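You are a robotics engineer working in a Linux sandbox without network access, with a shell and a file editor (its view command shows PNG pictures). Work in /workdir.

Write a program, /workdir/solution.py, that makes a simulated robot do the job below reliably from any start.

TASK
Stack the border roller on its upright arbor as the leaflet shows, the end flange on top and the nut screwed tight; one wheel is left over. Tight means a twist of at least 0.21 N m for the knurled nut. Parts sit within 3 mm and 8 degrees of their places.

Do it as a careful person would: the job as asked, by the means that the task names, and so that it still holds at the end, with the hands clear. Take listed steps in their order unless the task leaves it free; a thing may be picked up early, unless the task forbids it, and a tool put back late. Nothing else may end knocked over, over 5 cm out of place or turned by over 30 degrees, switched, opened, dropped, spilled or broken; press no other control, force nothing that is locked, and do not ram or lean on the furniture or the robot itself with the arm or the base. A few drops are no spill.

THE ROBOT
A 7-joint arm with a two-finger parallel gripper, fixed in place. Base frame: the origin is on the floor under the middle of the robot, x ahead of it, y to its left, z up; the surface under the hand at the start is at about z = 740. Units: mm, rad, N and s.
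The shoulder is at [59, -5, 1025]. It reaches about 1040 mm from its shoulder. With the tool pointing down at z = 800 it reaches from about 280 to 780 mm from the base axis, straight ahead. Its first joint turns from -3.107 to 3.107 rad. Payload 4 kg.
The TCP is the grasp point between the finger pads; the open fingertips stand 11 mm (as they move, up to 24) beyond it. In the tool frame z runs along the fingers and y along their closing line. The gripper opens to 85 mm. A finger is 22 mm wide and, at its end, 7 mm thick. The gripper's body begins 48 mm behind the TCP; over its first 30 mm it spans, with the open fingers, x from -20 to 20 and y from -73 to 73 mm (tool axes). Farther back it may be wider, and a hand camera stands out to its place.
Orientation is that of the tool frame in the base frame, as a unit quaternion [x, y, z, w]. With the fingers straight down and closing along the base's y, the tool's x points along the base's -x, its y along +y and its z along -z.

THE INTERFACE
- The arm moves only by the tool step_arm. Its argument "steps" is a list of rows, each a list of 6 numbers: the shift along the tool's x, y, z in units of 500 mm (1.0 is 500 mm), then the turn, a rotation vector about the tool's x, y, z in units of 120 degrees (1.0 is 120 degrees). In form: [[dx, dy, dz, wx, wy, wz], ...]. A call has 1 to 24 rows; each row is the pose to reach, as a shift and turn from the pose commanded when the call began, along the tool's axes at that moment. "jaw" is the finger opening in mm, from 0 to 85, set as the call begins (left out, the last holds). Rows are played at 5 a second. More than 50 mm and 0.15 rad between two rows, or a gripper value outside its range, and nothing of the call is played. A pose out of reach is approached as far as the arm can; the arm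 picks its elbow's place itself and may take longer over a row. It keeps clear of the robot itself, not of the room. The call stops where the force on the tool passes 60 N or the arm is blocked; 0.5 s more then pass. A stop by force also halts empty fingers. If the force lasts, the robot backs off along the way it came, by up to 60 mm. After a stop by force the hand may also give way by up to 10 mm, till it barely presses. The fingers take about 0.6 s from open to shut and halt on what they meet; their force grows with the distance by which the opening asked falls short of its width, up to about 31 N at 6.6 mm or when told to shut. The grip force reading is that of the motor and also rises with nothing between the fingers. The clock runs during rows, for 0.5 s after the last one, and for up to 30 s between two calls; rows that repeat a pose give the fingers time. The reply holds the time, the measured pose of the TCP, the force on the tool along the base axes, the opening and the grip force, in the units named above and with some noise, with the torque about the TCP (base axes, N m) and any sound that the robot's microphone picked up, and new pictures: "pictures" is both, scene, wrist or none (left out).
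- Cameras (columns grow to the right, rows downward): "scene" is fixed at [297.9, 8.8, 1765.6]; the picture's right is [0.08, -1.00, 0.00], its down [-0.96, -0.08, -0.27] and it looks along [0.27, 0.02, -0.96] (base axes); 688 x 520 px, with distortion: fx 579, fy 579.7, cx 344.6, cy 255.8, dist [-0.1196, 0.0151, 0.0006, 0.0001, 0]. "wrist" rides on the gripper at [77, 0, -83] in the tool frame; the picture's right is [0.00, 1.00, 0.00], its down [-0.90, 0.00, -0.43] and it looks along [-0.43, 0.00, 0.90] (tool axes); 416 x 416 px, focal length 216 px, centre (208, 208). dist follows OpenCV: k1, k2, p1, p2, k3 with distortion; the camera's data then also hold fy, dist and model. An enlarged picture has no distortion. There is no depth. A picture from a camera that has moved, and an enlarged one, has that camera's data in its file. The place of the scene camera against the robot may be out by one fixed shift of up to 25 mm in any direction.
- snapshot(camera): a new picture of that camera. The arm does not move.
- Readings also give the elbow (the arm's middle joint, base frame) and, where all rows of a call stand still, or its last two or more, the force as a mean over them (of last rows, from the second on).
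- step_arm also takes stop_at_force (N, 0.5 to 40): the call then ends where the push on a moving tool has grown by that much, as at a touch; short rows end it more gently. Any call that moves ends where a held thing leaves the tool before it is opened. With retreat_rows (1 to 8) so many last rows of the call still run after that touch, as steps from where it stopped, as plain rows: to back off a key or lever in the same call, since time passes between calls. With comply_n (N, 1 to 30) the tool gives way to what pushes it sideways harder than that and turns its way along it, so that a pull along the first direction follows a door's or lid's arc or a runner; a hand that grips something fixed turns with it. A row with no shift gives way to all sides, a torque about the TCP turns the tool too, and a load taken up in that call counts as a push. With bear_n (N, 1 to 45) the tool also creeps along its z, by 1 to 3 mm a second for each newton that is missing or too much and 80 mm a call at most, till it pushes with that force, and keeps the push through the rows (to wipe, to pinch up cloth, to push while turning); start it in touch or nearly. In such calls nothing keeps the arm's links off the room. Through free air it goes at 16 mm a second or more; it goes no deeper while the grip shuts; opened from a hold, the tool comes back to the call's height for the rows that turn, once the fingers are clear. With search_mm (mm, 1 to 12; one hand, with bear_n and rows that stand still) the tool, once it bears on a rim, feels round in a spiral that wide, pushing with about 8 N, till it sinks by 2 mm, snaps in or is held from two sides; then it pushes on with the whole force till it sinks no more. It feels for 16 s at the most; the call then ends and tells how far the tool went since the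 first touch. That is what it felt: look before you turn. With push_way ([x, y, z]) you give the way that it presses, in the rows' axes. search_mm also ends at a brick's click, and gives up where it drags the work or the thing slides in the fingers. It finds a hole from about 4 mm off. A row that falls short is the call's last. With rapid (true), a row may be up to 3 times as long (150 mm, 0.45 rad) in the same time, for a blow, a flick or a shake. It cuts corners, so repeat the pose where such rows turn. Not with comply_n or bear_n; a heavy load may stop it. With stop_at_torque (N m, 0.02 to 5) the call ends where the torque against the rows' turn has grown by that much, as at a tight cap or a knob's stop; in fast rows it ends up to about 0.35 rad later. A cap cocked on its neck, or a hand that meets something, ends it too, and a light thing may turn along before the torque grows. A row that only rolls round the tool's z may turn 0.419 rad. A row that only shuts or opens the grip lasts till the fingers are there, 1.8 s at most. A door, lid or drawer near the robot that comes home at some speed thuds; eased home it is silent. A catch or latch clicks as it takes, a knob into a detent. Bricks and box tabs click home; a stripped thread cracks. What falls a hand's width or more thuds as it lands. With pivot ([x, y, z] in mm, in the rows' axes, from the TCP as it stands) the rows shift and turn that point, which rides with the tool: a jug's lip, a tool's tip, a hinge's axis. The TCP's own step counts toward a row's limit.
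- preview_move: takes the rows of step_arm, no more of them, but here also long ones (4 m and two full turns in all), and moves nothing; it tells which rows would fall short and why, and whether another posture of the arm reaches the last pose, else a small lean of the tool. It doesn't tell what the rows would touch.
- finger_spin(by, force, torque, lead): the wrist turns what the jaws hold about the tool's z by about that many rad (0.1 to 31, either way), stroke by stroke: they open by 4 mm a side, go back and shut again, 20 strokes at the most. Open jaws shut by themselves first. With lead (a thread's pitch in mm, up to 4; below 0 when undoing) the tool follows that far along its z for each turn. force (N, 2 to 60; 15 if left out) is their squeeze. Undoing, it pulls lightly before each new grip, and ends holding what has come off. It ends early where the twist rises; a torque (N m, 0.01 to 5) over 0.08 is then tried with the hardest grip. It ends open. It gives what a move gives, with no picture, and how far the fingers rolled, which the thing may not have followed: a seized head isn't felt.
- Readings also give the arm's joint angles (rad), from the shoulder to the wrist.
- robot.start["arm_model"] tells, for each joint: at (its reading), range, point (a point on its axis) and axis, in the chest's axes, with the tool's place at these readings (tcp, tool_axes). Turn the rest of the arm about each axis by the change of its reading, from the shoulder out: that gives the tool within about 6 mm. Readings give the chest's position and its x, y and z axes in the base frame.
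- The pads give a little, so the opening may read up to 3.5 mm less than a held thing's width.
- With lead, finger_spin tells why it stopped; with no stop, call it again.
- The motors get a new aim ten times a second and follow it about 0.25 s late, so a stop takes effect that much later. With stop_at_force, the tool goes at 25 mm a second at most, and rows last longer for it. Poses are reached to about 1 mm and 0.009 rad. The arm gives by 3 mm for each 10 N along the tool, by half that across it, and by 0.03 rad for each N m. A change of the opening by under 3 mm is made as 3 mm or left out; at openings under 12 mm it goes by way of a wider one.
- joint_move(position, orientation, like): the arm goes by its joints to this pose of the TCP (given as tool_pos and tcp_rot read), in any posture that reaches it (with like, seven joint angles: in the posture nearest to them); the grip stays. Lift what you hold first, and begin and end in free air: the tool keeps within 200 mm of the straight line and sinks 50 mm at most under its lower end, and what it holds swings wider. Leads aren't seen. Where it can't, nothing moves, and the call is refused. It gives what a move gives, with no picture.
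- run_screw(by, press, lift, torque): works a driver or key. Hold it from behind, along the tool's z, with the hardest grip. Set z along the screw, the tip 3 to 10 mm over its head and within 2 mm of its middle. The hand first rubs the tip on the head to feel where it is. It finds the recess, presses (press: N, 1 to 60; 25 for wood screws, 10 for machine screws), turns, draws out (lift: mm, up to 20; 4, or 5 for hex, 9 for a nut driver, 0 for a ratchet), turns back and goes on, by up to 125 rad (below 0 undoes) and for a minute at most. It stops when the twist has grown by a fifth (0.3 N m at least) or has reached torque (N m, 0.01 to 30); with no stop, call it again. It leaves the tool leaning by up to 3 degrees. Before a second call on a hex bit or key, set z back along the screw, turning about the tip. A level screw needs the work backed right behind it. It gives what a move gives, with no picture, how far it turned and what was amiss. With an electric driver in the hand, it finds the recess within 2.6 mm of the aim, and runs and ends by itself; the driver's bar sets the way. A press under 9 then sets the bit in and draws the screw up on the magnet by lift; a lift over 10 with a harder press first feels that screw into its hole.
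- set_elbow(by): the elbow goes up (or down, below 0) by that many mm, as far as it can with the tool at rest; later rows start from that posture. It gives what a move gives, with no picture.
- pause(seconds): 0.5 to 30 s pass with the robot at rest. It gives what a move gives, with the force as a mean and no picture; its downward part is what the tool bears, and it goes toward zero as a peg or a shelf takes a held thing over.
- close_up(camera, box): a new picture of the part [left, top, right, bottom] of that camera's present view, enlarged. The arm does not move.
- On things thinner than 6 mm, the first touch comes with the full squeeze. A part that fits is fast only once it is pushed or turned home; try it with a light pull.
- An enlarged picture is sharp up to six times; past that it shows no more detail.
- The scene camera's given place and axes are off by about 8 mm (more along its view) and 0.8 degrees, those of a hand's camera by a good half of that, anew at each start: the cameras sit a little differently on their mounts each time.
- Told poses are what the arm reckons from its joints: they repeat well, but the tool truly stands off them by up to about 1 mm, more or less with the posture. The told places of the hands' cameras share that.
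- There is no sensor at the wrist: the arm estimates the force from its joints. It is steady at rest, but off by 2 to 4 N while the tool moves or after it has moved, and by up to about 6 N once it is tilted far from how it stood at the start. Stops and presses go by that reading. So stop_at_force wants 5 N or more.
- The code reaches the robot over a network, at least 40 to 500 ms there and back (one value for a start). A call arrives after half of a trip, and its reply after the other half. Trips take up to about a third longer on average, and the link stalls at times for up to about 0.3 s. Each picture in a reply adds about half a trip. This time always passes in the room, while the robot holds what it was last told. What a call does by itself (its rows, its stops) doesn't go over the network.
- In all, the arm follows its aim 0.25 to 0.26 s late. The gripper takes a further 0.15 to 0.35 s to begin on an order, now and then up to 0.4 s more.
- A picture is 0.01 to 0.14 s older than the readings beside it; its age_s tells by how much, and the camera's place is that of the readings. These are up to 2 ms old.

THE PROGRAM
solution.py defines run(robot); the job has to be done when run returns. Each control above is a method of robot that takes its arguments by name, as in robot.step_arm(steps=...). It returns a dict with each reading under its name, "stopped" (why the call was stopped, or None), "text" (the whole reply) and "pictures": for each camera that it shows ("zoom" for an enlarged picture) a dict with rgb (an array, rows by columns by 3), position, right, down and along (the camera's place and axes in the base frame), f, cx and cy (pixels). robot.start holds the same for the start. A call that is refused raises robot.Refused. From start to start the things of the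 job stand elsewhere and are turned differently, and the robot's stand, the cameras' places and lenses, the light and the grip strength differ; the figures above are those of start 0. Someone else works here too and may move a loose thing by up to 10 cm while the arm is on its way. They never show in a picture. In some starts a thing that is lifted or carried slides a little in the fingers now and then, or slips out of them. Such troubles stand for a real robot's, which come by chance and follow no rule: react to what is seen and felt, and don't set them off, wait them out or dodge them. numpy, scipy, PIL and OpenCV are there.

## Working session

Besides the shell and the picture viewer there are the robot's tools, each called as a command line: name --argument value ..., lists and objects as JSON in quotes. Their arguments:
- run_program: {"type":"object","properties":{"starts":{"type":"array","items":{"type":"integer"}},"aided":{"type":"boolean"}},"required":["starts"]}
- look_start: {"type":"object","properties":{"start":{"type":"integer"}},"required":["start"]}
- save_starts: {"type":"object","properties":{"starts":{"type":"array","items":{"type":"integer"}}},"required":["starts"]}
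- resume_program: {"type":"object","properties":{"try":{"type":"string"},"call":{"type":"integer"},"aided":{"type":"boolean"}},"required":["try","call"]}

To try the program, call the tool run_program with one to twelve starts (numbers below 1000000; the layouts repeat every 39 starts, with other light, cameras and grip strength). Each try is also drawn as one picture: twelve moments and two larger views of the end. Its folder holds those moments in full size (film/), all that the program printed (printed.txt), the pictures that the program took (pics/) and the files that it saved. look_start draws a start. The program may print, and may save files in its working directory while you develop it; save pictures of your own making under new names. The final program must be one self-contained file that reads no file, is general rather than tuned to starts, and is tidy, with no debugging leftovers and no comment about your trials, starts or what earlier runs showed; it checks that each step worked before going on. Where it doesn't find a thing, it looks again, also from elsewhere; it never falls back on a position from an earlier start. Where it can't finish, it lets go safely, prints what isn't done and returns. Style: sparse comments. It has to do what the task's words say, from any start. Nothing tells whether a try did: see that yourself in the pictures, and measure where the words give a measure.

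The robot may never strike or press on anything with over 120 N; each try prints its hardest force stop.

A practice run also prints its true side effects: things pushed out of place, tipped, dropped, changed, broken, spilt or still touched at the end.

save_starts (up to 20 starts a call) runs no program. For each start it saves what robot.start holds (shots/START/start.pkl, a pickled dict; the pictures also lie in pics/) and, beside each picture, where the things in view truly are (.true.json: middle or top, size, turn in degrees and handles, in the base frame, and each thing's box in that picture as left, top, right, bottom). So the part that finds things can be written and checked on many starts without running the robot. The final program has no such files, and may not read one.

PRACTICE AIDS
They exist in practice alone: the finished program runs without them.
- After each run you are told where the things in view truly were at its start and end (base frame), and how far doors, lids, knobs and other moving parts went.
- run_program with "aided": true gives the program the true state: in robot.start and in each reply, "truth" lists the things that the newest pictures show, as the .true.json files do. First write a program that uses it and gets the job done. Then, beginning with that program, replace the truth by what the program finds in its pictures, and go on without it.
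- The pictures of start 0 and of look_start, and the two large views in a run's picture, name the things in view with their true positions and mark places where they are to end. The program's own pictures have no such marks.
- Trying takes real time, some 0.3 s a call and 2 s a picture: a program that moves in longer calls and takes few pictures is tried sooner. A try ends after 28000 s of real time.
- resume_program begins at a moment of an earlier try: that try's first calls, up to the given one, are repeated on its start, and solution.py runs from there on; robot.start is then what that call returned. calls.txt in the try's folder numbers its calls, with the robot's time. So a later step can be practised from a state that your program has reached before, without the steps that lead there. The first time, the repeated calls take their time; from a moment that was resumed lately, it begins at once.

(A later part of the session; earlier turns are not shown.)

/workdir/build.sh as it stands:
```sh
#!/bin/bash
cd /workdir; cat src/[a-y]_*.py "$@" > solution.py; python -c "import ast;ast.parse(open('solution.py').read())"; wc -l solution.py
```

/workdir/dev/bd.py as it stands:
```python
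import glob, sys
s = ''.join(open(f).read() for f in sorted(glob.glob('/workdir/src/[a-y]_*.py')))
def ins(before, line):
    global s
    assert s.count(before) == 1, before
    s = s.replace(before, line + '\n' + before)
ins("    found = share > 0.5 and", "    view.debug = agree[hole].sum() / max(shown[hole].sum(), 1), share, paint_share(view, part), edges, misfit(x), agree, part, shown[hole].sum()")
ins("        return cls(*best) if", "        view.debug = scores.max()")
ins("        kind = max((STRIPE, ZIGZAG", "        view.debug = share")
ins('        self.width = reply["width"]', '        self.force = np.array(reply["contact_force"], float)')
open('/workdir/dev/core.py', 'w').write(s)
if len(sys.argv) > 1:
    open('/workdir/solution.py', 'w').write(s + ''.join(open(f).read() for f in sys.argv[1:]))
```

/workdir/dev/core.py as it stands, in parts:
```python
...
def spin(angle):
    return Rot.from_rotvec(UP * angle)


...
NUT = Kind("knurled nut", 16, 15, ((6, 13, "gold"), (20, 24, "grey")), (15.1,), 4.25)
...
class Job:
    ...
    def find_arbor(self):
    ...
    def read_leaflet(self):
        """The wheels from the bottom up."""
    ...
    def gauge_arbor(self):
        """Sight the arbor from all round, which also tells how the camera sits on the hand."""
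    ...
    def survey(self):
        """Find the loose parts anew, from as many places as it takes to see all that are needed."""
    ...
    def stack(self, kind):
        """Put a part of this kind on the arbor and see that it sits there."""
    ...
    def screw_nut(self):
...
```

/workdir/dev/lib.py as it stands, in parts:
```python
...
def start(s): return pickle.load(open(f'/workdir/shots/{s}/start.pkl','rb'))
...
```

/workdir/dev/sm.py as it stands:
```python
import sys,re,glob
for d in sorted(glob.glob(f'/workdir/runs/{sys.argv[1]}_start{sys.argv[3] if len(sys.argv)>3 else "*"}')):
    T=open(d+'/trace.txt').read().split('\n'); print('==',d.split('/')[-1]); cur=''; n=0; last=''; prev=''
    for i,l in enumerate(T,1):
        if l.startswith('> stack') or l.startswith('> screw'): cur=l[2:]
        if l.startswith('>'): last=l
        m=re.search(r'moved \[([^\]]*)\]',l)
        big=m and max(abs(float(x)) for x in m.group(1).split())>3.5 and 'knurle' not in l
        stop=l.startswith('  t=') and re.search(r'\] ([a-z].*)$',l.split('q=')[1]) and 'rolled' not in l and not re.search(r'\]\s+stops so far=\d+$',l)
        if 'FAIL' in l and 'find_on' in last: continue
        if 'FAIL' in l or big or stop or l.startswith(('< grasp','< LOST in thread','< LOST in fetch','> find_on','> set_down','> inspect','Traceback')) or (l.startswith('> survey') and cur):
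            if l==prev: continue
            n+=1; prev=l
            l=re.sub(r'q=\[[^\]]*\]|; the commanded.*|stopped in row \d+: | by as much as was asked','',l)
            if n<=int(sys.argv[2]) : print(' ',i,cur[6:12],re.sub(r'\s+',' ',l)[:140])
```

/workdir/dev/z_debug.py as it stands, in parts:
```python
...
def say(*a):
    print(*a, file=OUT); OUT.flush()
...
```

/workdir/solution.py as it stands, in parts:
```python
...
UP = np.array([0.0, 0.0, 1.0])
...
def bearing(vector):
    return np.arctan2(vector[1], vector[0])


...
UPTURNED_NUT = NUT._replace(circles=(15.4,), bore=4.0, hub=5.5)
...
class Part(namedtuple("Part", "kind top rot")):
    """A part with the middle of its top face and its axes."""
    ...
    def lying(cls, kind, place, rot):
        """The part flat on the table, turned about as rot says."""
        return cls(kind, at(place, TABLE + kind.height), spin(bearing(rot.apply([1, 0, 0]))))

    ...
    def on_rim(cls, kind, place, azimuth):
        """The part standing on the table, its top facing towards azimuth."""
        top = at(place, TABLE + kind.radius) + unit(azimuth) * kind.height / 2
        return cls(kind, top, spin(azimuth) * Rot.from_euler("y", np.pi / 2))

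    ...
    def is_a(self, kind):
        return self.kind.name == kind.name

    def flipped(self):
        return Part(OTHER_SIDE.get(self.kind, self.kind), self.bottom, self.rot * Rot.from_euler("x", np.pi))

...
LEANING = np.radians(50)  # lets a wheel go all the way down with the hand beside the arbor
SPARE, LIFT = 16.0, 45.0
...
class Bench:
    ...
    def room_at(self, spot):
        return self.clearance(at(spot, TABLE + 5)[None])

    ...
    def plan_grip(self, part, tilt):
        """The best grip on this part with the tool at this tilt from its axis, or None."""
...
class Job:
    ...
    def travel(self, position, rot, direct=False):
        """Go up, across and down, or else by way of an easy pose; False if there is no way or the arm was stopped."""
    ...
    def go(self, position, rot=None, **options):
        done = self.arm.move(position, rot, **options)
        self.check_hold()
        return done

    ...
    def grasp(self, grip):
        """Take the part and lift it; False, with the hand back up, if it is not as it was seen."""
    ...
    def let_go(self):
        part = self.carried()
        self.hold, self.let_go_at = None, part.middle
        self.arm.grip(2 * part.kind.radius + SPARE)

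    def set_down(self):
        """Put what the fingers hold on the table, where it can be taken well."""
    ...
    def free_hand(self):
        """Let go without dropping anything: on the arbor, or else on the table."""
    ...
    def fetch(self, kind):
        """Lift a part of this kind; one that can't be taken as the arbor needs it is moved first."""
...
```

run_program --starts '[59,43,55]'

```text
start 59: the program ran to its end; ended at 851 s after 412 calls; force stops 0; side effects: none; picture: runs/030_start59/film.png
truly, at the start (base frame, mm): stripe wheel middle [191.0, -546.0, 746.0], turned -39.0 degrees; zigzag wheel middle [547.0, -551.0, 751.0], turned 168.0 degrees; spacer wheel middle [116.0, -714.0, 746.0], turned -171.0 degrees; diamond wheel middle [266.0, -342.0, 755.0], turned -41.0 degrees; spacer wheel middle [644.0, -325.0, 746.0], turned -22.0 degrees; zigzag wheel middle [31.0, -568.0, 751.0], turned -164.0 degrees; stripe wheel middle [441.0, -468.0, 746.0], turned -5.0 degrees; end flange middle [271.0, -503.0, 745.0], turned 100.0 degrees; knurled nut middle [118.0, -504.0, 747.0], turned -175.0 degrees; dot wheel middle [484.0, -378.0, 751.0], turned -130.0 degrees
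truly, at the end (base frame, mm): stripe wheel middle [354.0, -566.0, 786.0], turned -45.0 degrees; zigzag wheel middle [354.0, -566.0, 879.0], turned 133.0 degrees; diamond wheel middle [354.0, -566.0, 842.0], turned 43.0 degrees; zigzag wheel middle [354.0, -566.0, 804.0], turned -135.0 degrees; stripe wheel middle [354.0, -566.0, 896.0], turned 43.0 degrees; end flange middle [354.0, -566.0, 908.0], turned 88.0 degrees; knurled nut middle [354.0, -566.0, 920.0], turned 161.0 degrees; leaflet middle [591.0, -763.0, 873.0], turned -141.0 degrees; dot wheel middle [484.0, -378.0, 751.0], turned -130.0 degrees

start 43: the program ran to its end; ended at 791 s after 348 calls; force stops 0; side effects: none; picture: runs/030_start43/film.png
truly, at the start (base frame, mm): stripe wheel middle [657.0, -127.0, 746.0], turned -123.0 degrees; zigzag wheel middle [826.0, 189.0, 751.0], turned 163.0 degrees; spacer wheel middle [647.0, -250.0, 746.0], turned 108.0 degrees; diamond wheel middle [550.0, -12.0, 755.0], turned -57.0 degrees; spacer wheel middle [493.0, 319.0, 746.0], turned 40.0 degrees; zigzag wheel middle [485.0, -128.0, 751.0], turned -138.0 degrees; stripe wheel middle [779.0, 86.0, 746.0], turned -1.0 degrees; end flange middle [790.0, -322.0, 745.0], turned -60.0 degrees; knurled nut middle [739.0, -146.0, 747.0], turned -164.0 degrees; dot wheel middle [610.0, 225.0, 751.0], turned -85.0 degrees
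truly, at the end (base frame, mm): stripe wheel middle [650.0, 0.0, 896.0], turned -92.0 degrees; zigzag wheel middle [650.0, 0.0, 804.0], turned -179.0 degrees; diamond wheel middle [650.0, 0.0, 842.0], turned -90.0 degrees; zigzag wheel middle [650.0, 0.0, 879.0], turned 178.0 degrees; stripe wheel middle [650.0, 0.0, 786.0], turned 1.0 degrees; end flange middle [650.0, 0.0, 908.0], turned -36.0 degrees; knurled nut middle [650.0, 0.0, 920.0], turned 142.0 degrees; dot wheel middle [610.0, 225.0, 751.0], turned -85.0 degrees; leaflet middle [959.0, -85.0, 873.0], turned -94.0 degrees

start 55: the program ran to its end; ended at 718 s after 344 calls; force stops 0; side effects: none; picture: runs/030_start55/film.png
truly, at the start (base frame, mm): stripe wheel middle [530.0, -95.0, 746.0], turned -125.0 degrees; zigzag wheel middle [757.0, 220.0, 751.0], turned -7.0 degrees; spacer wheel middle [566.0, -277.0, 746.0], turned -52.0 degrees; diamond wheel middle [585.0, 90.0, 755.0], turned 26.0 degrees; spacer wheel middle [694.0, 309.0, 746.0], turned -61.0 degrees; zigzag wheel middle [642.0, -202.0, 751.0], turned 180.0 degrees; stripe wheel middle [758.0, 82.0, 746.0], turned -28.0 degrees; end flange middle [775.0, -328.0, 745.0], turned 83.0 degrees; knurled nut middle [533.0, 0.0, 747.0], turned -44.0 degrees
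truly, at the end (base frame, mm): stripe wheel middle [650.0, -50.0, 896.0], turned 178.0 degrees; zigzag wheel middle [650.0, -50.0, 879.0], turned -2.0 degrees; diamond wheel middle [650.0, -50.0, 842.0], turned -1.0 degrees; zigzag wheel middle [650.0, -50.0, 804.0], turned 180.0 degrees; stripe wheel middle [650.0, -50.0, 786.0], turned 0.0 degrees; end flange middle [651.0, -51.0, 908.0], turned 105.0 degrees; knurled nut middle [650.0, -50.0, 920.0], turned -112.0 degrees; dot wheel middle [610.0, 175.0, 751.0], turned -85.0 degrees; leaflet middle [977.0, -24.0, 873.0], turned -97.0 degrees
```

```bash
cd /workdir && python dev/sm.py 030 26
```

```text
== 030_start43
  222 diamon  fit#61 OK diamon [650.63 0.12 856.5 ] yaw -57.6 tilt 0.5 moved [ 0.02 0.31 -4.43] [0.4 0.97 1. ]
  251 spacer  fit#67 OK spacer [649.77 1.85 981.28] yaw 2.4 tilt 1.8 moved [-0.8 0.89 -5.18] [1. 0.92 1. ]
  359 end fl  t=413.9 [ 756.6 -256. 809.9] w=22.8 F=[ 2.9 -0.1 -0.6] the held thing left the tool
  361 end fl < LOST in thread
  366 end fl > survey
  384 end fl > inspect 
  457 knurle > set_down
== 030_start55
  240 spacer  t=253.6 [ 589.3 -198.7 968.7] w=0.0 F=[ 0.4 -1. -0.8] the held thing left the tool
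  241 spacer < LOST in thread
  246 spacer > survey
  266 spacer > inspect 
  318 spacer  t=346.6 [642.7 -53.5 911.4] w=41.5 F=[ 2.1 -1. -0.7] the force on the tool changed
  321 spacer  t=349.0 [642.7 -53.6 911.1] w=41.5 F=[ 0.7 -1.5 -1.4] the force on the tool changed
  324 spacer  t=351.4 [642.8 -53.4 910.7] w=41.5 F=[ 0.8 -0.6 -0.9] the force on the tool changed
  327 spacer  t=353.9 [642.6 -53.5 904.7] w=41.9 F=[ 4.7 -0.4 -10.1] the force on the tool changed
== 030_start59
  223 diamon  fit#58 OK diamon [ 354.3 -566.2 857.87] yaw 73.2 tilt 1.3 moved [ 0.01 -0.26 -3.99] [0.33 0.99 1. ]
  328 stripe  t=340.6 [ 436.2 -551. 1005.4] w=0.0 F=[-2.1 0.3 -0.8] the held thing left the tool
  330 stripe < LOST in thread
  335 stripe > find_on_arbor stripe wheel
  357 stripe > survey
  378 stripe > inspect 
  423 stripe > set_down
  427 stripe  t=469.1 [ 132.2 -632.9 811.3] w=29.1 F=[-1. 0.5 0.4] the held thing left the tool
  429 stripe < LOST in fetch
  434 stripe > survey
  452 stripe > inspect 
```

```bash
cd /workdir && cat > dev/z_nut.py <<'EOF'


def work(job):
    job.find_arbor(); job.read_leaflet(); job.to_do = [NUT]
    b = job.bench; b.stack_top = 174.0
    job.gauge_arbor()
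    b.area = Delaunay((b.arbor.foot + spin(b.arbor.yaw).apply([[-170, -250, 0], [-160, 320, 0], [170, 200, 0], [140, -320, 0]]))[:, :2])
    job.survey(); job.stack(NUT); job.screw_nut()
Job.work = work
EOF
python dev/bd.py dev/z_debug.py dev/z_nut.py; sed -n 316,326p runs/028_start59/calls.txt; grep -n "> survey" runs/027_start43/trace.txt; awk 'NR>=495 && NR<=506' runs/027_start43/trace.txt | cut -c1-90; awk '$2>560 && $2<600' runs/027_start43/calls.txt | head -20 | tr '\n' ';'
```

```text
316 487.2 s step_arm
317 488.4 s step_arm
318 489.8 s step_arm
319 491.0 s step_arm
320 495.0 s joint_move
321 498.8 s joint_move
322 498.9 s close_up
323 499.4 s close_up
324 499.8 s close_up
325 503.7 s joint_move
326 503.8 s close_up
54:> survey
145:> survey
492:> survey
574:> survey
707:> survey
  t=570.5 [ 439.  -238.3 1099.6] w=85.2 F=[ 0.4  0.3 -0.6] q=[-0.64  0.15 -0.01  1.56 -0.1
  find#119 [('knu', 0.62, 742, -89)]
  find#120 []
  find#121 []
  swing to [ 0.64  0.14  0.01  1.56  0.1   1.19 -0.41] 40
  t=577.0 [ 438.5  237.1 1099.2] w=85.2 F=[ 0.6 -0.7 -0.4] q=[ 0.6   0.15 -0.03  1.56  0.1
  find#122 [('dot', 0.46, 611, 229)]
  find#123 [('dot', 0.98, 611, 224)]
  find#124 []
  swing to [-0.    0.09 -0.    1.63 -0.    1.17  0.01] 20
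  t=581.9 [ 487.6   -0.9 1099.2] w=85.2 F=[1.7 1.7 0.4] q=[ 0.02  0.09  0.03  1.63 -0.01  
  find#125 [('dot', 0.98, 610, 224)]
316 561.0 s step_arm;317 562.5 s step_arm;318 563.5 s joint_move;319 564.4 s step_arm;320 566.0 s step_arm;321 567.3 s step_arm;322 570.5 s joint_move;323 570.7 s close_up;324 571.5 s close_up;325 572.3 s close_up;326 577.0 s joint_move;327 577.3 s close_up;328 578.0 s close_up;329 578.8 s close_up;330 581.9 s joint_move;331 582.1 s close_up;332 583.0 s close_up;333 583.7 s close_up;334 586.6 s joint_move;335 587.7 s step_arm;
```

resume_program --try "027_start43" --call 322

```text
start 43: the program ran to its end; ended at 570 s after 0 calls; force stops 0; side effects: none; picture: runs/031_start43/film.png
truly, at the start (base frame, mm): stripe wheel middle [657.0, -127.0, 746.0], turned -123.0 degrees; zigzag wheel middle [826.0, 189.0, 751.0], turned 163.0 degrees; spacer wheel middle [647.0, -250.0, 746.0], turned 108.0 degrees; diamond wheel middle [550.0, -12.0, 755.0], turned -57.0 degrees; spacer wheel middle [493.0, 319.0, 746.0], turned 40.0 degrees; zigzag wheel middle [485.0, -128.0, 751.0], turned -138.0 degrees; stripe wheel middle [779.0, 86.0, 746.0], turned -1.0 degrees; end flange middle [790.0, -322.0, 745.0], turned -60.0 degrees; knurled nut middle [739.0, -146.0, 747.0], turned -164.0 degrees; dot wheel middle [610.0, 225.0, 751.0], turned -85.0 degrees
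truly, at the end (base frame, mm): stripe wheel middle [650.0, 0.0, 897.0], turned -90.0 degrees; zigzag wheel middle [650.0, 0.0, 879.0], turned -90.0 degrees; spacer wheel middle [650.0, 0.0, 821.0], turned 90.0 degrees; diamond wheel middle [650.0, 0.0, 842.0], turned -90.0 degrees; spacer wheel middle [650.0, 0.0, 862.0], turned 0.0 degrees; zigzag wheel middle [650.0, 0.0, 804.0], turned -180.0 degrees; stripe wheel middle [650.0, 0.0, 786.0], turned 0.0 degrees; end flange middle [650.0, 0.0, 908.0], turned -35.0 degrees; knurled nut middle [717.0, -162.0, 747.0], turned 174.0 degrees
Traceback (most recent call last):
  File "solution.py", line 1508, in run
    _run(robot)
    ~~~~^^^^^^^
  File "solution.py", line 1428, in run
    job.work()
    ~~~~~~~~^^
  File "solution.py", line 1523, in work
    job.find_arbor(); job.read_leaflet(); job.to_do = [NUT]
    ~~~~~~~~~~~~~~^^
  File "solution.py", line 1490, in g
    try: r = f(self, *a, **k)
             ~^^^^^^^^^^^^^^^
  File "solution.py", line 1066, in find_arbor
    guesses = [plate[1:3] for plate in find_plates(View(self.robot.start["pictures"]["scene"]))]
                                                        ~~~~~~~~~~~~~~~~~~~~~~~~~~~~^^^^^^^^^
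KeyError: 'scene'
```

resume_program --try "028_start59" --call 321

```text
start 59: the program ran to its end; ended at 503 s after 0 calls; force stops 0; side effects: none; picture: runs/032_start59/film.png
truly, at the start (base frame, mm): stripe wheel middle [191.0, -546.0, 746.0], turned -39.0 degrees; zigzag wheel middle [547.0, -551.0, 751.0], turned 168.0 degrees; spacer wheel middle [116.0, -714.0, 746.0], turned -171.0 degrees; diamond wheel middle [266.0, -342.0, 755.0], turned -41.0 degrees; spacer wheel middle [644.0, -325.0, 746.0], turned -22.0 degrees; zigzag wheel middle [31.0, -568.0, 751.0], turned -164.0 degrees; stripe wheel middle [441.0, -468.0, 746.0], turned -5.0 degrees; end flange middle [271.0, -503.0, 745.0], turned 100.0 degrees; knurled nut middle [118.0, -504.0, 747.0], turned -175.0 degrees; dot wheel middle [484.0, -378.0, 751.0], turned -130.0 degrees
truly, at the end (base frame, mm): stripe wheel middle [354.0, -566.0, 786.0], turned -46.0 degrees; zigzag wheel middle [353.0, -566.0, 879.0], turned 134.0 degrees; spacer wheel middle [353.0, -566.0, 862.0], turned -136.0 degrees; diamond wheel middle [353.0, -566.0, 842.0], turned 46.0 degrees; spacer wheel middle [354.0, -566.0, 821.0], turned -45.0 degrees; zigzag wheel middle [353.0, -566.0, 804.0], turned -134.0 degrees; stripe wheel middle [354.0, -566.0, 897.0], turned 45.0 degrees; end flange middle [353.0, -566.0, 908.0], turned 91.0 degrees; knurled nut middle [157.0, -513.0, 747.0], turned 178.0 degrees
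Traceback (most recent call last):
  File "solution.py", line 1508, in run
    _run(robot)
    ~~~~^^^^^^^
  File "solution.py", line 1428, in run
    job.work()
    ~~~~~~~~^^
  File "solution.py", line 1523, in work
    job.find_arbor(); job.read_leaflet(); job.to_do = [NUT]
    ~~~~~~~~~~~~~~^^
  File "solution.py", line 1490, in g
    try: r = f(self, *a, **k)
             ~^^^^^^^^^^^^^^^
  File "solution.py", line 1066, in find_arbor
    guesses = [plate[1:3] for plate in find_plates(View(self.robot.start["pictures"]["scene"]))]
                                                        ~~~~~~~~~~~~~~~~~~~~~~~~~~~~^^^^^^^^^
KeyError: 'scene'
```

```bash
cd /workdir && cat > dev/z_nut.py <<'EOF'


def work(job):
    r = job.robot
    r.start["pictures"] = {c: r.snapshot(camera=c)["pictures"][c] for c in ("scene", "wrist")}
    job.find_arbor(); job.read_leaflet(); job.to_do = [NUT]
    b = job.bench; b.stack_top = 174.0
    job.gauge_arbor()
    b.area = Delaunay((b.arbor.foot + spin(b.arbor.yaw).apply([[-170, -250, 0], [-160, 320, 0], [170, 200, 0], [140, -320, 0]]))[:, :2])
    job.survey(); job.stack(NUT); job.screw_nut()
Job.work = work
EOF
python dev/bd.py dev/z_debug.py dev/z_nut.py && python -m py_compile solution.py && tail -12 solution.py | head -4
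```

```text
Arm.swing = swing


def work(job):
```

resume_program --try "027_start43" --call 322

```text
start 43: the program ran to its end; ended at 999 s after 124 calls; force stops 0; side effects: none; picture: runs/033_start43/film.png
truly, at the start (base frame, mm): stripe wheel middle [657.0, -127.0, 746.0], turned -123.0 degrees; zigzag wheel middle [826.0, 189.0, 751.0], turned 163.0 degrees; spacer wheel middle [647.0, -250.0, 746.0], turned 108.0 degrees; diamond wheel middle [550.0, -12.0, 755.0], turned -57.0 degrees; spacer wheel middle [493.0, 319.0, 746.0], turned 40.0 degrees; zigzag wheel middle [485.0, -128.0, 751.0], turned -138.0 degrees; stripe wheel middle [779.0, 86.0, 746.0], turned -1.0 degrees; end flange middle [790.0, -322.0, 745.0], turned -60.0 degrees; knurled nut middle [739.0, -146.0, 747.0], turned -164.0 degrees; dot wheel middle [610.0, 225.0, 751.0], turned -85.0 degrees
truly, at the end (base frame, mm): stripe wheel middle [650.0, 0.0, 896.0], turned -93.0 degrees; zigzag wheel middle [650.0, 0.0, 879.0], turned -92.0 degrees; diamond wheel middle [650.0, 0.0, 842.0], turned -91.0 degrees; zigzag wheel middle [650.0, 0.0, 804.0], turned 179.0 degrees; stripe wheel middle [650.0, 0.0, 786.0], turned 0.0 degrees; end flange middle [650.0, 0.0, 908.0], turned -39.0 degrees; knurled nut middle [650.0, 0.0, 920.0], turned 132.0 degrees; dot wheel middle [610.0, 225.0, 751.0], turned -85.0 degrees; leaflet middle [959.0, -85.0, 873.0], turned -94.0 degrees
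```

resume_program --try "028_start59" --call 321

```text
start 59: the program ran to its end; ended at 883 s after 112 calls; force stops 0; side effects: none; picture: runs/034_start59/film.png
truly, at the start (base frame, mm): stripe wheel middle [191.0, -546.0, 746.0], turned -39.0 degrees; zigzag wheel middle [547.0, -551.0, 751.0], turned 168.0 degrees; spacer wheel middle [116.0, -714.0, 746.0], turned -171.0 degrees; diamond wheel middle [266.0, -342.0, 755.0], turned -41.0 degrees; spacer wheel middle [644.0, -325.0, 746.0], turned -22.0 degrees; zigzag wheel middle [31.0, -568.0, 751.0], turned -164.0 degrees; stripe wheel middle [441.0, -468.0, 746.0], turned -5.0 degrees; end flange middle [271.0, -503.0, 745.0], turned 100.0 degrees; knurled nut middle [118.0, -504.0, 747.0], turned -175.0 degrees; dot wheel middle [484.0, -378.0, 751.0], turned -130.0 degrees
truly, at the end (base frame, mm): stripe wheel middle [354.0, -566.0, 786.0], turned -46.0 degrees; zigzag wheel middle [354.0, -566.0, 879.0], turned 133.0 degrees; diamond wheel middle [354.0, -566.0, 842.0], turned 45.0 degrees; zigzag wheel middle [354.0, -566.0, 804.0], turned -134.0 degrees; stripe wheel middle [354.0, -566.0, 896.0], turned 43.0 degrees; end flange middle [353.0, -565.0, 908.0], turned 88.0 degrees; knurled nut middle [354.0, -566.0, 920.0], turned 161.0 degrees; leaflet middle [591.0, -763.0, 873.0], turned -141.0 degrees; dot wheel middle [484.0, -378.0, 751.0], turned -130.0 degrees
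```

```bash
cd /workdir && for r in 033_start43 034_start59; do echo == $r; cat runs/$r/printed.txt; grep -E "^> (grasp|set_down|survey|inspect|thread|screw)|^< |twist|FAIL" runs/$r/trace.txt | sed -E 's/q=\[[^]]*\]//; s/ +/ /g' | cut -c1-190; done
```

```text
== 033_start43
> survey
> inspect 
> inspect 
> grasp grip cost 0.01 az -12 tilt 0 knurle [ 717.3 -161.22 755. ] yaw -0.0 tilt 0.0 None
> thread knurled nut 181.0
> screw_nut
 t=971.3 [649.8 0.3 941.5] w=47.7 F=[ 2.3 1.1 -0.3] the twist at the wrist rose to the torque asked for fingers rolled=2.077 strokes=3
 t=983.9 [650. 1.1 941.4] w=47.7 F=[1.9 0.9 1.4] the twist at the wrist rose to the torque asked for fingers rolled=0.035 strokes=2
 t=995.7 [650. 1.3 941.4] w=47.7 F=[ 1.4 -0.6 1.5] the twist at the wrist rose to the torque asked for fingers rolled=0.035 strokes=2
== 034_start59
> survey
> inspect 
> inspect 
> grasp grip cost 0.01 az -72 tilt 0 knurle [ 157.74 -513.6 755. ] yaw 0.0 tilt 0.0 None
> thread knurled nut 181.0
> screw_nut
 t=854.9 [ 354.2 -565.5 941.2] w=47.4 F=[-0.6 -0.4 1.2] the twist at the wrist rose to the torque asked for fingers rolled=1.728 strokes=3
 t=868.0 [ 354. -565.7 941.3] w=47.4 F=[-0.7 1.1 1.4] the twist at the wrist rose to the torque asked for fingers rolled=0.017 strokes=2
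 t=880.1 [ 353.8 -566. 941.4] w=47.4 F=[-0.2 1.5 0.7] the twist at the wrist rose to the torque asked for fingers rolled=0.0 strokes=2
```

```bash
cd /workdir && cat > dev/z_nut.py <<'EOF'


def put(job, g):
    if not job.travel(g.position + UP * LIFT, g.rot): raise Lost
    for stride, force in ((4, 8), (2, 10)): job.go(g.position - UP, stride=stride, stop_at_force=force)
    job.let_go(); job.bench.parts.append(g.part); job.go(job.arm.aim[0] + UP * 80)


def spots(job, rng):
    b = job.bench
    for _ in range(200):
        s = b.arbor.foot + spin(b.arbor.yaw).apply([rng.uniform(-170, 130), rng.uniform(-330, 330), 0])
        if b.room_at(s) > 45: yield s


def flip(job, rng):
    b = job.bench
    nut = [p for p in b.parts if p.is_a(NUT)][0]
    if not nut.flat: return
    g = b.plan_grip(nut, LEANING)
    if not (g and job.grasp(g)): raise Lost
    for s in spots(job, rng):
        there = Part.on_rim(NUT, s, bearing(s) + np.pi / 2)
        g, g2 = b.plan_grip(there, LEANING), b.plan_grip(there.flipped(), LEANING)
        if g and g2 and not g.side_entry and not g2.side_entry: break
    put(job, g)
    if not job.grasp(g2): raise Lost
    for s in spots(job, rng):
        g = b.plan_grip(Part.lying(UPTURNED_NUT, s, spin(0)), LEANING)
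        if g and not g.side_entry: break
    put(job, g); b.parts.pop()


def work(job):
    r = job.robot
    r.start["pictures"] = {c: r.snapshot(camera=c)["pictures"][c] for c in ("scene", "wrist")}
    job.find_arbor(); job.read_leaflet(); job.to_do = [NUT]
    b = job.bench; b.stack_top = 174.0
    job.gauge_arbor()
    b.area = Delaunay((b.arbor.foot + spin(b.arbor.yaw).apply([[-170, -250, 0], [-160, 320, 0], [170, 200, 0], [140, -320, 0]]))[:, :2])
    rng = np.random.default_rng(int(abs(b.arbor.foot[0])))
    job.survey()
    for k in range(3):
        say('>> FLIP', k)
        try: flip(job, rng)
        except Lost: job.free_hand()
        say('>> RECOVER', k)
        job.survey()
        if k == 2: break
        try:
            job.fetch(NUT); say('>> FETCHED'); job.set_down()
        except Lost:
            job.free_hand(); job.survey()
    job.stack(NUT); job.screw_nut()
Job.work = work
EOF
python dev/bd.py dev/z_debug.py dev/z_nut.py && python -m py_compile solution.py
```

```text
(no output)
```

resume_program --try "027_start43" --call 322

```text
start 43: the program ran to its end; ended at 1660 s after 454 calls; force stops 0; side effects: none; picture: runs/035_start43/film.png
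truly, at the start (base frame, mm): stripe wheel middle [657.0, -127.0, 746.0], turned -123.0 degrees; zigzag wheel middle [826.0, 189.0, 751.0], turned 163.0 degrees; spacer wheel middle [647.0, -250.0, 746.0], turned 108.0 degrees; diamond wheel middle [550.0, -12.0, 755.0], turned -57.0 degrees; spacer wheel middle [493.0, 319.0, 746.0], turned 40.0 degrees; zigzag wheel middle [485.0, -128.0, 751.0], turned -138.0 degrees; stripe wheel middle [779.0, 86.0, 746.0], turned -1.0 degrees; end flange middle [790.0, -322.0, 745.0], turned -60.0 degrees; knurled nut middle [739.0, -146.0, 747.0], turned -164.0 degrees; dot wheel middle [610.0, 225.0, 751.0], turned -85.0 degrees
truly, at the end (base frame, mm): stripe wheel middle [650.0, 0.0, 896.0], turned -92.0 degrees; zigzag wheel middle [650.0, 0.0, 879.0], turned -91.0 degrees; diamond wheel middle [650.0, 0.0, 842.0], turned -91.0 degrees; zigzag wheel middle [650.0, 0.0, 804.0], turned 180.0 degrees; stripe wheel middle [650.0, 0.0, 786.0], turned 0.0 degrees; end flange middle [649.0, 0.0, 908.0], turned -40.0 degrees; knurled nut middle [650.0, 0.0, 920.0], turned -30.0 degrees; dot wheel middle [610.0, 225.0, 751.0], turned -85.0 degrees; leaflet middle [959.0, -85.0, 873.0], turned -94.0 degrees
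```

resume_program --try "028_start59" --call 321

```text
start 59: the program ran to its end; ended at 1541 s after 501 calls; force stops 0; side effects: none; picture: runs/036_start59/film.png
truly, at the start (base frame, mm): stripe wheel middle [191.0, -546.0, 746.0], turned -39.0 degrees; zigzag wheel middle [547.0, -551.0, 751.0], turned 168.0 degrees; spacer wheel middle [116.0, -714.0, 746.0], turned -171.0 degrees; diamond wheel middle [266.0, -342.0, 755.0], turned -41.0 degrees; spacer wheel middle [644.0, -325.0, 746.0], turned -22.0 degrees; zigzag wheel middle [31.0, -568.0, 751.0], turned -164.0 degrees; stripe wheel middle [441.0, -468.0, 746.0], turned -5.0 degrees; end flange middle [271.0, -503.0, 745.0], turned 100.0 degrees; knurled nut middle [118.0, -504.0, 747.0], turned -175.0 degrees; dot wheel middle [484.0, -378.0, 751.0], turned -130.0 degrees
truly, at the end (base frame, mm): stripe wheel middle [354.0, -566.0, 786.0], turned -46.0 degrees; zigzag wheel middle [354.0, -566.0, 879.0], turned 133.0 degrees; diamond wheel middle [354.0, -566.0, 842.0], turned 45.0 degrees; zigzag wheel middle [353.0, -566.0, 804.0], turned -134.0 degrees; stripe wheel middle [354.0, -566.0, 896.0], turned 43.0 degrees; end flange middle [353.0, -565.0, 908.0], turned 87.0 degrees; knurled nut middle [354.0, -566.0, 920.0], turned -168.0 degrees; dot wheel middle [484.0, -378.0, 751.0], turned -130.0 degrees; leaflet middle [591.0, -763.0, 873.0], turned -141.0 degrees
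```

```bash
cd /workdir && for r in 035_start43 036_start59; do echo == $r; cat runs/$r/printed.txt; grep -nE "^>>|^> (grasp|survey|thread|screw)|^< (grasp|LOST)|left the tool|FAIL" runs/$r/trace.txt | sed -E 's/q=\[[^]]*\]//; s/ +/ /g; s/grip cost//; s/yaw [-0-9.]+//; s/stopped in row.*/SLIP/' | cut -c1-100; done
```

```text
== 035_start43
50:> survey
118:>> FLIP 0
119:> grasp  2.51 az -12 tilt 50 knurle [ 717.34 -161.24 755. ]  tilt 0.0 None
154:> grasp  10.72 az -83 tilt 50 knurle^ [544.61 59.11 756. ]  tilt 90.0 None
180:>> RECOVER 0
181:> survey
240:> grasp  8.49 az 36 tilt 50 knurle^ [ 528.41 -104.2 755. ]  tilt 0.0 None
255:< LOST in grasp
256:< LOST in fetch
258: t=941.2 [ 520.1 -109.3 810.6] w=0.0 F=[2.2 0.6 1.3] SLIP
261:> survey
296:>> FLIP 1
297:>> RECOVER 1
298:> survey
330:> grasp  8.51 az 33 tilt 50 knurle^ [ 524.18 -104.26 755. ]  tilt 0.0 None
364:> grasp  3.44 az 249 tilt 50 knurle [ 578.23 -226.48 756. ]  tilt 90.0 None
375:< grasp False
376:> grasp  0.03 az -24 tilt 0 knurle [ 548.95 -212.1 755. ]  tilt 0.0 None
382:< grasp False
383:> survey
426: fit#117 FAIL knurle [ 548.24 -215.98 758.07]  tilt 87.8 moved [ 0.2 -0.24 0.96] [0.42 0.85 1. ]
430:> grasp  4.43 az 250 tilt 50 knurle [ 547.51 -215.95 756.05]  tilt 87.2 None
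467:> grasp  1.03 az -18 tilt 0 knurle [ 580.88 -219.47 755. ]  tilt 0.0 None
483:>> FETCHED
494:>> FLIP 2
495:> grasp  3.76 az -0 tilt 50 knurle [ 580.88 -219.47 755. ]  tilt 0.0 None
519: t=1269.9 [ 566.7 -266.3 886.8] w=0.0 F=[ 2. -1.3 -0.7] the held thing left the tool; the comman
526:>> RECOVER 2
527:> survey
568:> grasp  8.03 az -28 tilt 50 knurle^ [ 594.85 -278.66 755. ]  tilt 0.0 None
602:> grasp  3.44 az 245 tilt 50 knurle [ 557.73 -266.28 756. ]  tilt 90.0 None
637:> grasp  0.01 az -24 tilt 0 knurle [ 560.88 -259.47 755. ]  tilt 0.0 None
653:> thread knurled nut 181.0
672:> screw_nut
== 036_start59
56:> survey
98:>> FLIP 0
99:> grasp  2.82 az -42 tilt 50 knurle [ 157.76 -514. 755. ]  tilt 0.0 None
134:> grasp  8.93 az 241 tilt 50 knurle^ [ 485.57 -280.17 756. ]  tilt 90.0 None
162:>> RECOVER 0
163:> survey
225:> grasp  8.26 az -73 tilt 50 knurle^ [ 490.33 -545.06 755. ]  tilt 0.0 None
245: t=794.6 [ 510.1 -539.6 987.2] w=0.0 F=[ 0.8 0.5 -0.3] the held thing left the tool; the command
249:< LOST in set_down
250:< LOST in fetch
255:> survey
294:>> FLIP 1
295:> grasp  2.51 az -48 tilt 50 knurle [ 547.85 -583.17 755. ]  tilt 0.0 None
327:> grasp  8.93 az 240 tilt 50 knurle^ [ 442.67 -263.35 756. ]  tilt 90.0 None
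335: fit#79 FAIL knurle^ [ 439.77 -258.09 746.44]  tilt 92.6 moved [-2.9 5.26 -9.56] [0.38 0.12 0.39
338:< grasp False
340:>> RECOVER 1
341:> survey
376:> grasp  0.03 az -30 tilt 0 knurle [ 429.8 -278.91 755. ]  tilt 0.0 None
388:>> FETCHED
408:>> FLIP 2
409:> grasp  2.53 az -78 tilt 50 knurle [ 97.53 -612.09 755. ]  tilt 0.0 None
440:> grasp  8.93 az 220 tilt 50 knurle^ [ 307.45 -382.67 756. ]  tilt 90.0 None
474:>> RECOVER 2
475:> survey
532:> grasp  8.00 az -47 tilt 50 knurle^ [ 517.34 -557.2 755. ]  tilt 0.0 None
569:> grasp  3.44 az 191 tilt 50 knurle [ 110.16 -613.51 756. ]  tilt 90.0 None
579: fit#121 FAIL knurle [ 108.73 -607.68 745.01]  tilt 91.8 moved [ -1.43 5.83 -10.99] [0.33 0.06 0
582:< grasp False
583:> survey
640: fit#143 FAIL knurle [ 106.64 -592.77 757.32]  tilt 88.0 moved [-0.26 0.33 0.8 ] [0.38 0.73 1. ]
644:> grasp  3.43 az 191 tilt 50 knurle [ 106.66 -593.48 755.71]  tilt 87.6 None
668: t=1241.3 [ 90.2 -593.8 855.5] w=0.0 F=[-1.9 0.4 1. ] SLIP
669:< LOST in set_down
670:< LOST in fetch
675:> survey
718:> grasp  0.01 az -78 tilt 0 knurle [ 137.02 -590.1 755. ]  tilt 0.0 None
734:> thread knurled nut 181.0
758:> screw_nut
```

```bash
cd /workdir && ./build.sh && python -m py_compile solution.py && python /tmp/flakes.py && awk 'length>120{print FNR": "length}' solution.py; grep -c -i "debug\|open(\|pickle\|truth" solution.py; diff final_028.py solution.py; cp solution.py final_037.py
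```

```text
1428 solution.py
unused top: ['run']
Trouble []; Lost []; View []; Arbor []; Part []; Leaflet []; Kinematics []; Arm []; Bench []; Job []; 
attrs set never read: set()
0
996c996
<     def plan_way(self, position, rot, detour):
---
>     def plan_way(self, position, rot, goal, detour):
1000,1002d999
<         goal = kinematics.posture(position, rot)
<         if goal is None or not self.bench.is_clear([goal], arm.width, 6):
<             return None
1021,1022c1018,1019
<     def travel(self, position, rot):
<         """Go up as far as needed, across, and down; False if there is no way or the arm was stopped."""
---
>     def travel(self, position, rot, direct=False):
>         """Go up, across and down, or else by way of an easy pose; False if there is no way or the arm was stopped."""
1023a1021,1023
>         goal = self.arm.kinematics.posture(position, rot)
>         if goal is None or not self.bench.is_clear([goal], self.arm.width, 6):
>             return False
1025c1025
<             plan = self.plan_way(position, rot, detour)
---
>             plan = self.plan_way(position, rot, goal, detour)
1035c1035,1037
<         return False
---
>         midway = bearing(self.arm.aim[0] + position)
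>         easy = at(480 * unit(midway), TABLE + 280), lean(midway, 0.25)
>         return not direct and self.travel(*easy, direct=True) and self.travel(position, rot, direct=True)
1284c1286
<         for _ in range(8):
---
>         for _ in range(10):
1363c1365
<         for _ in range(6):
---
>         for _ in range(12):
```

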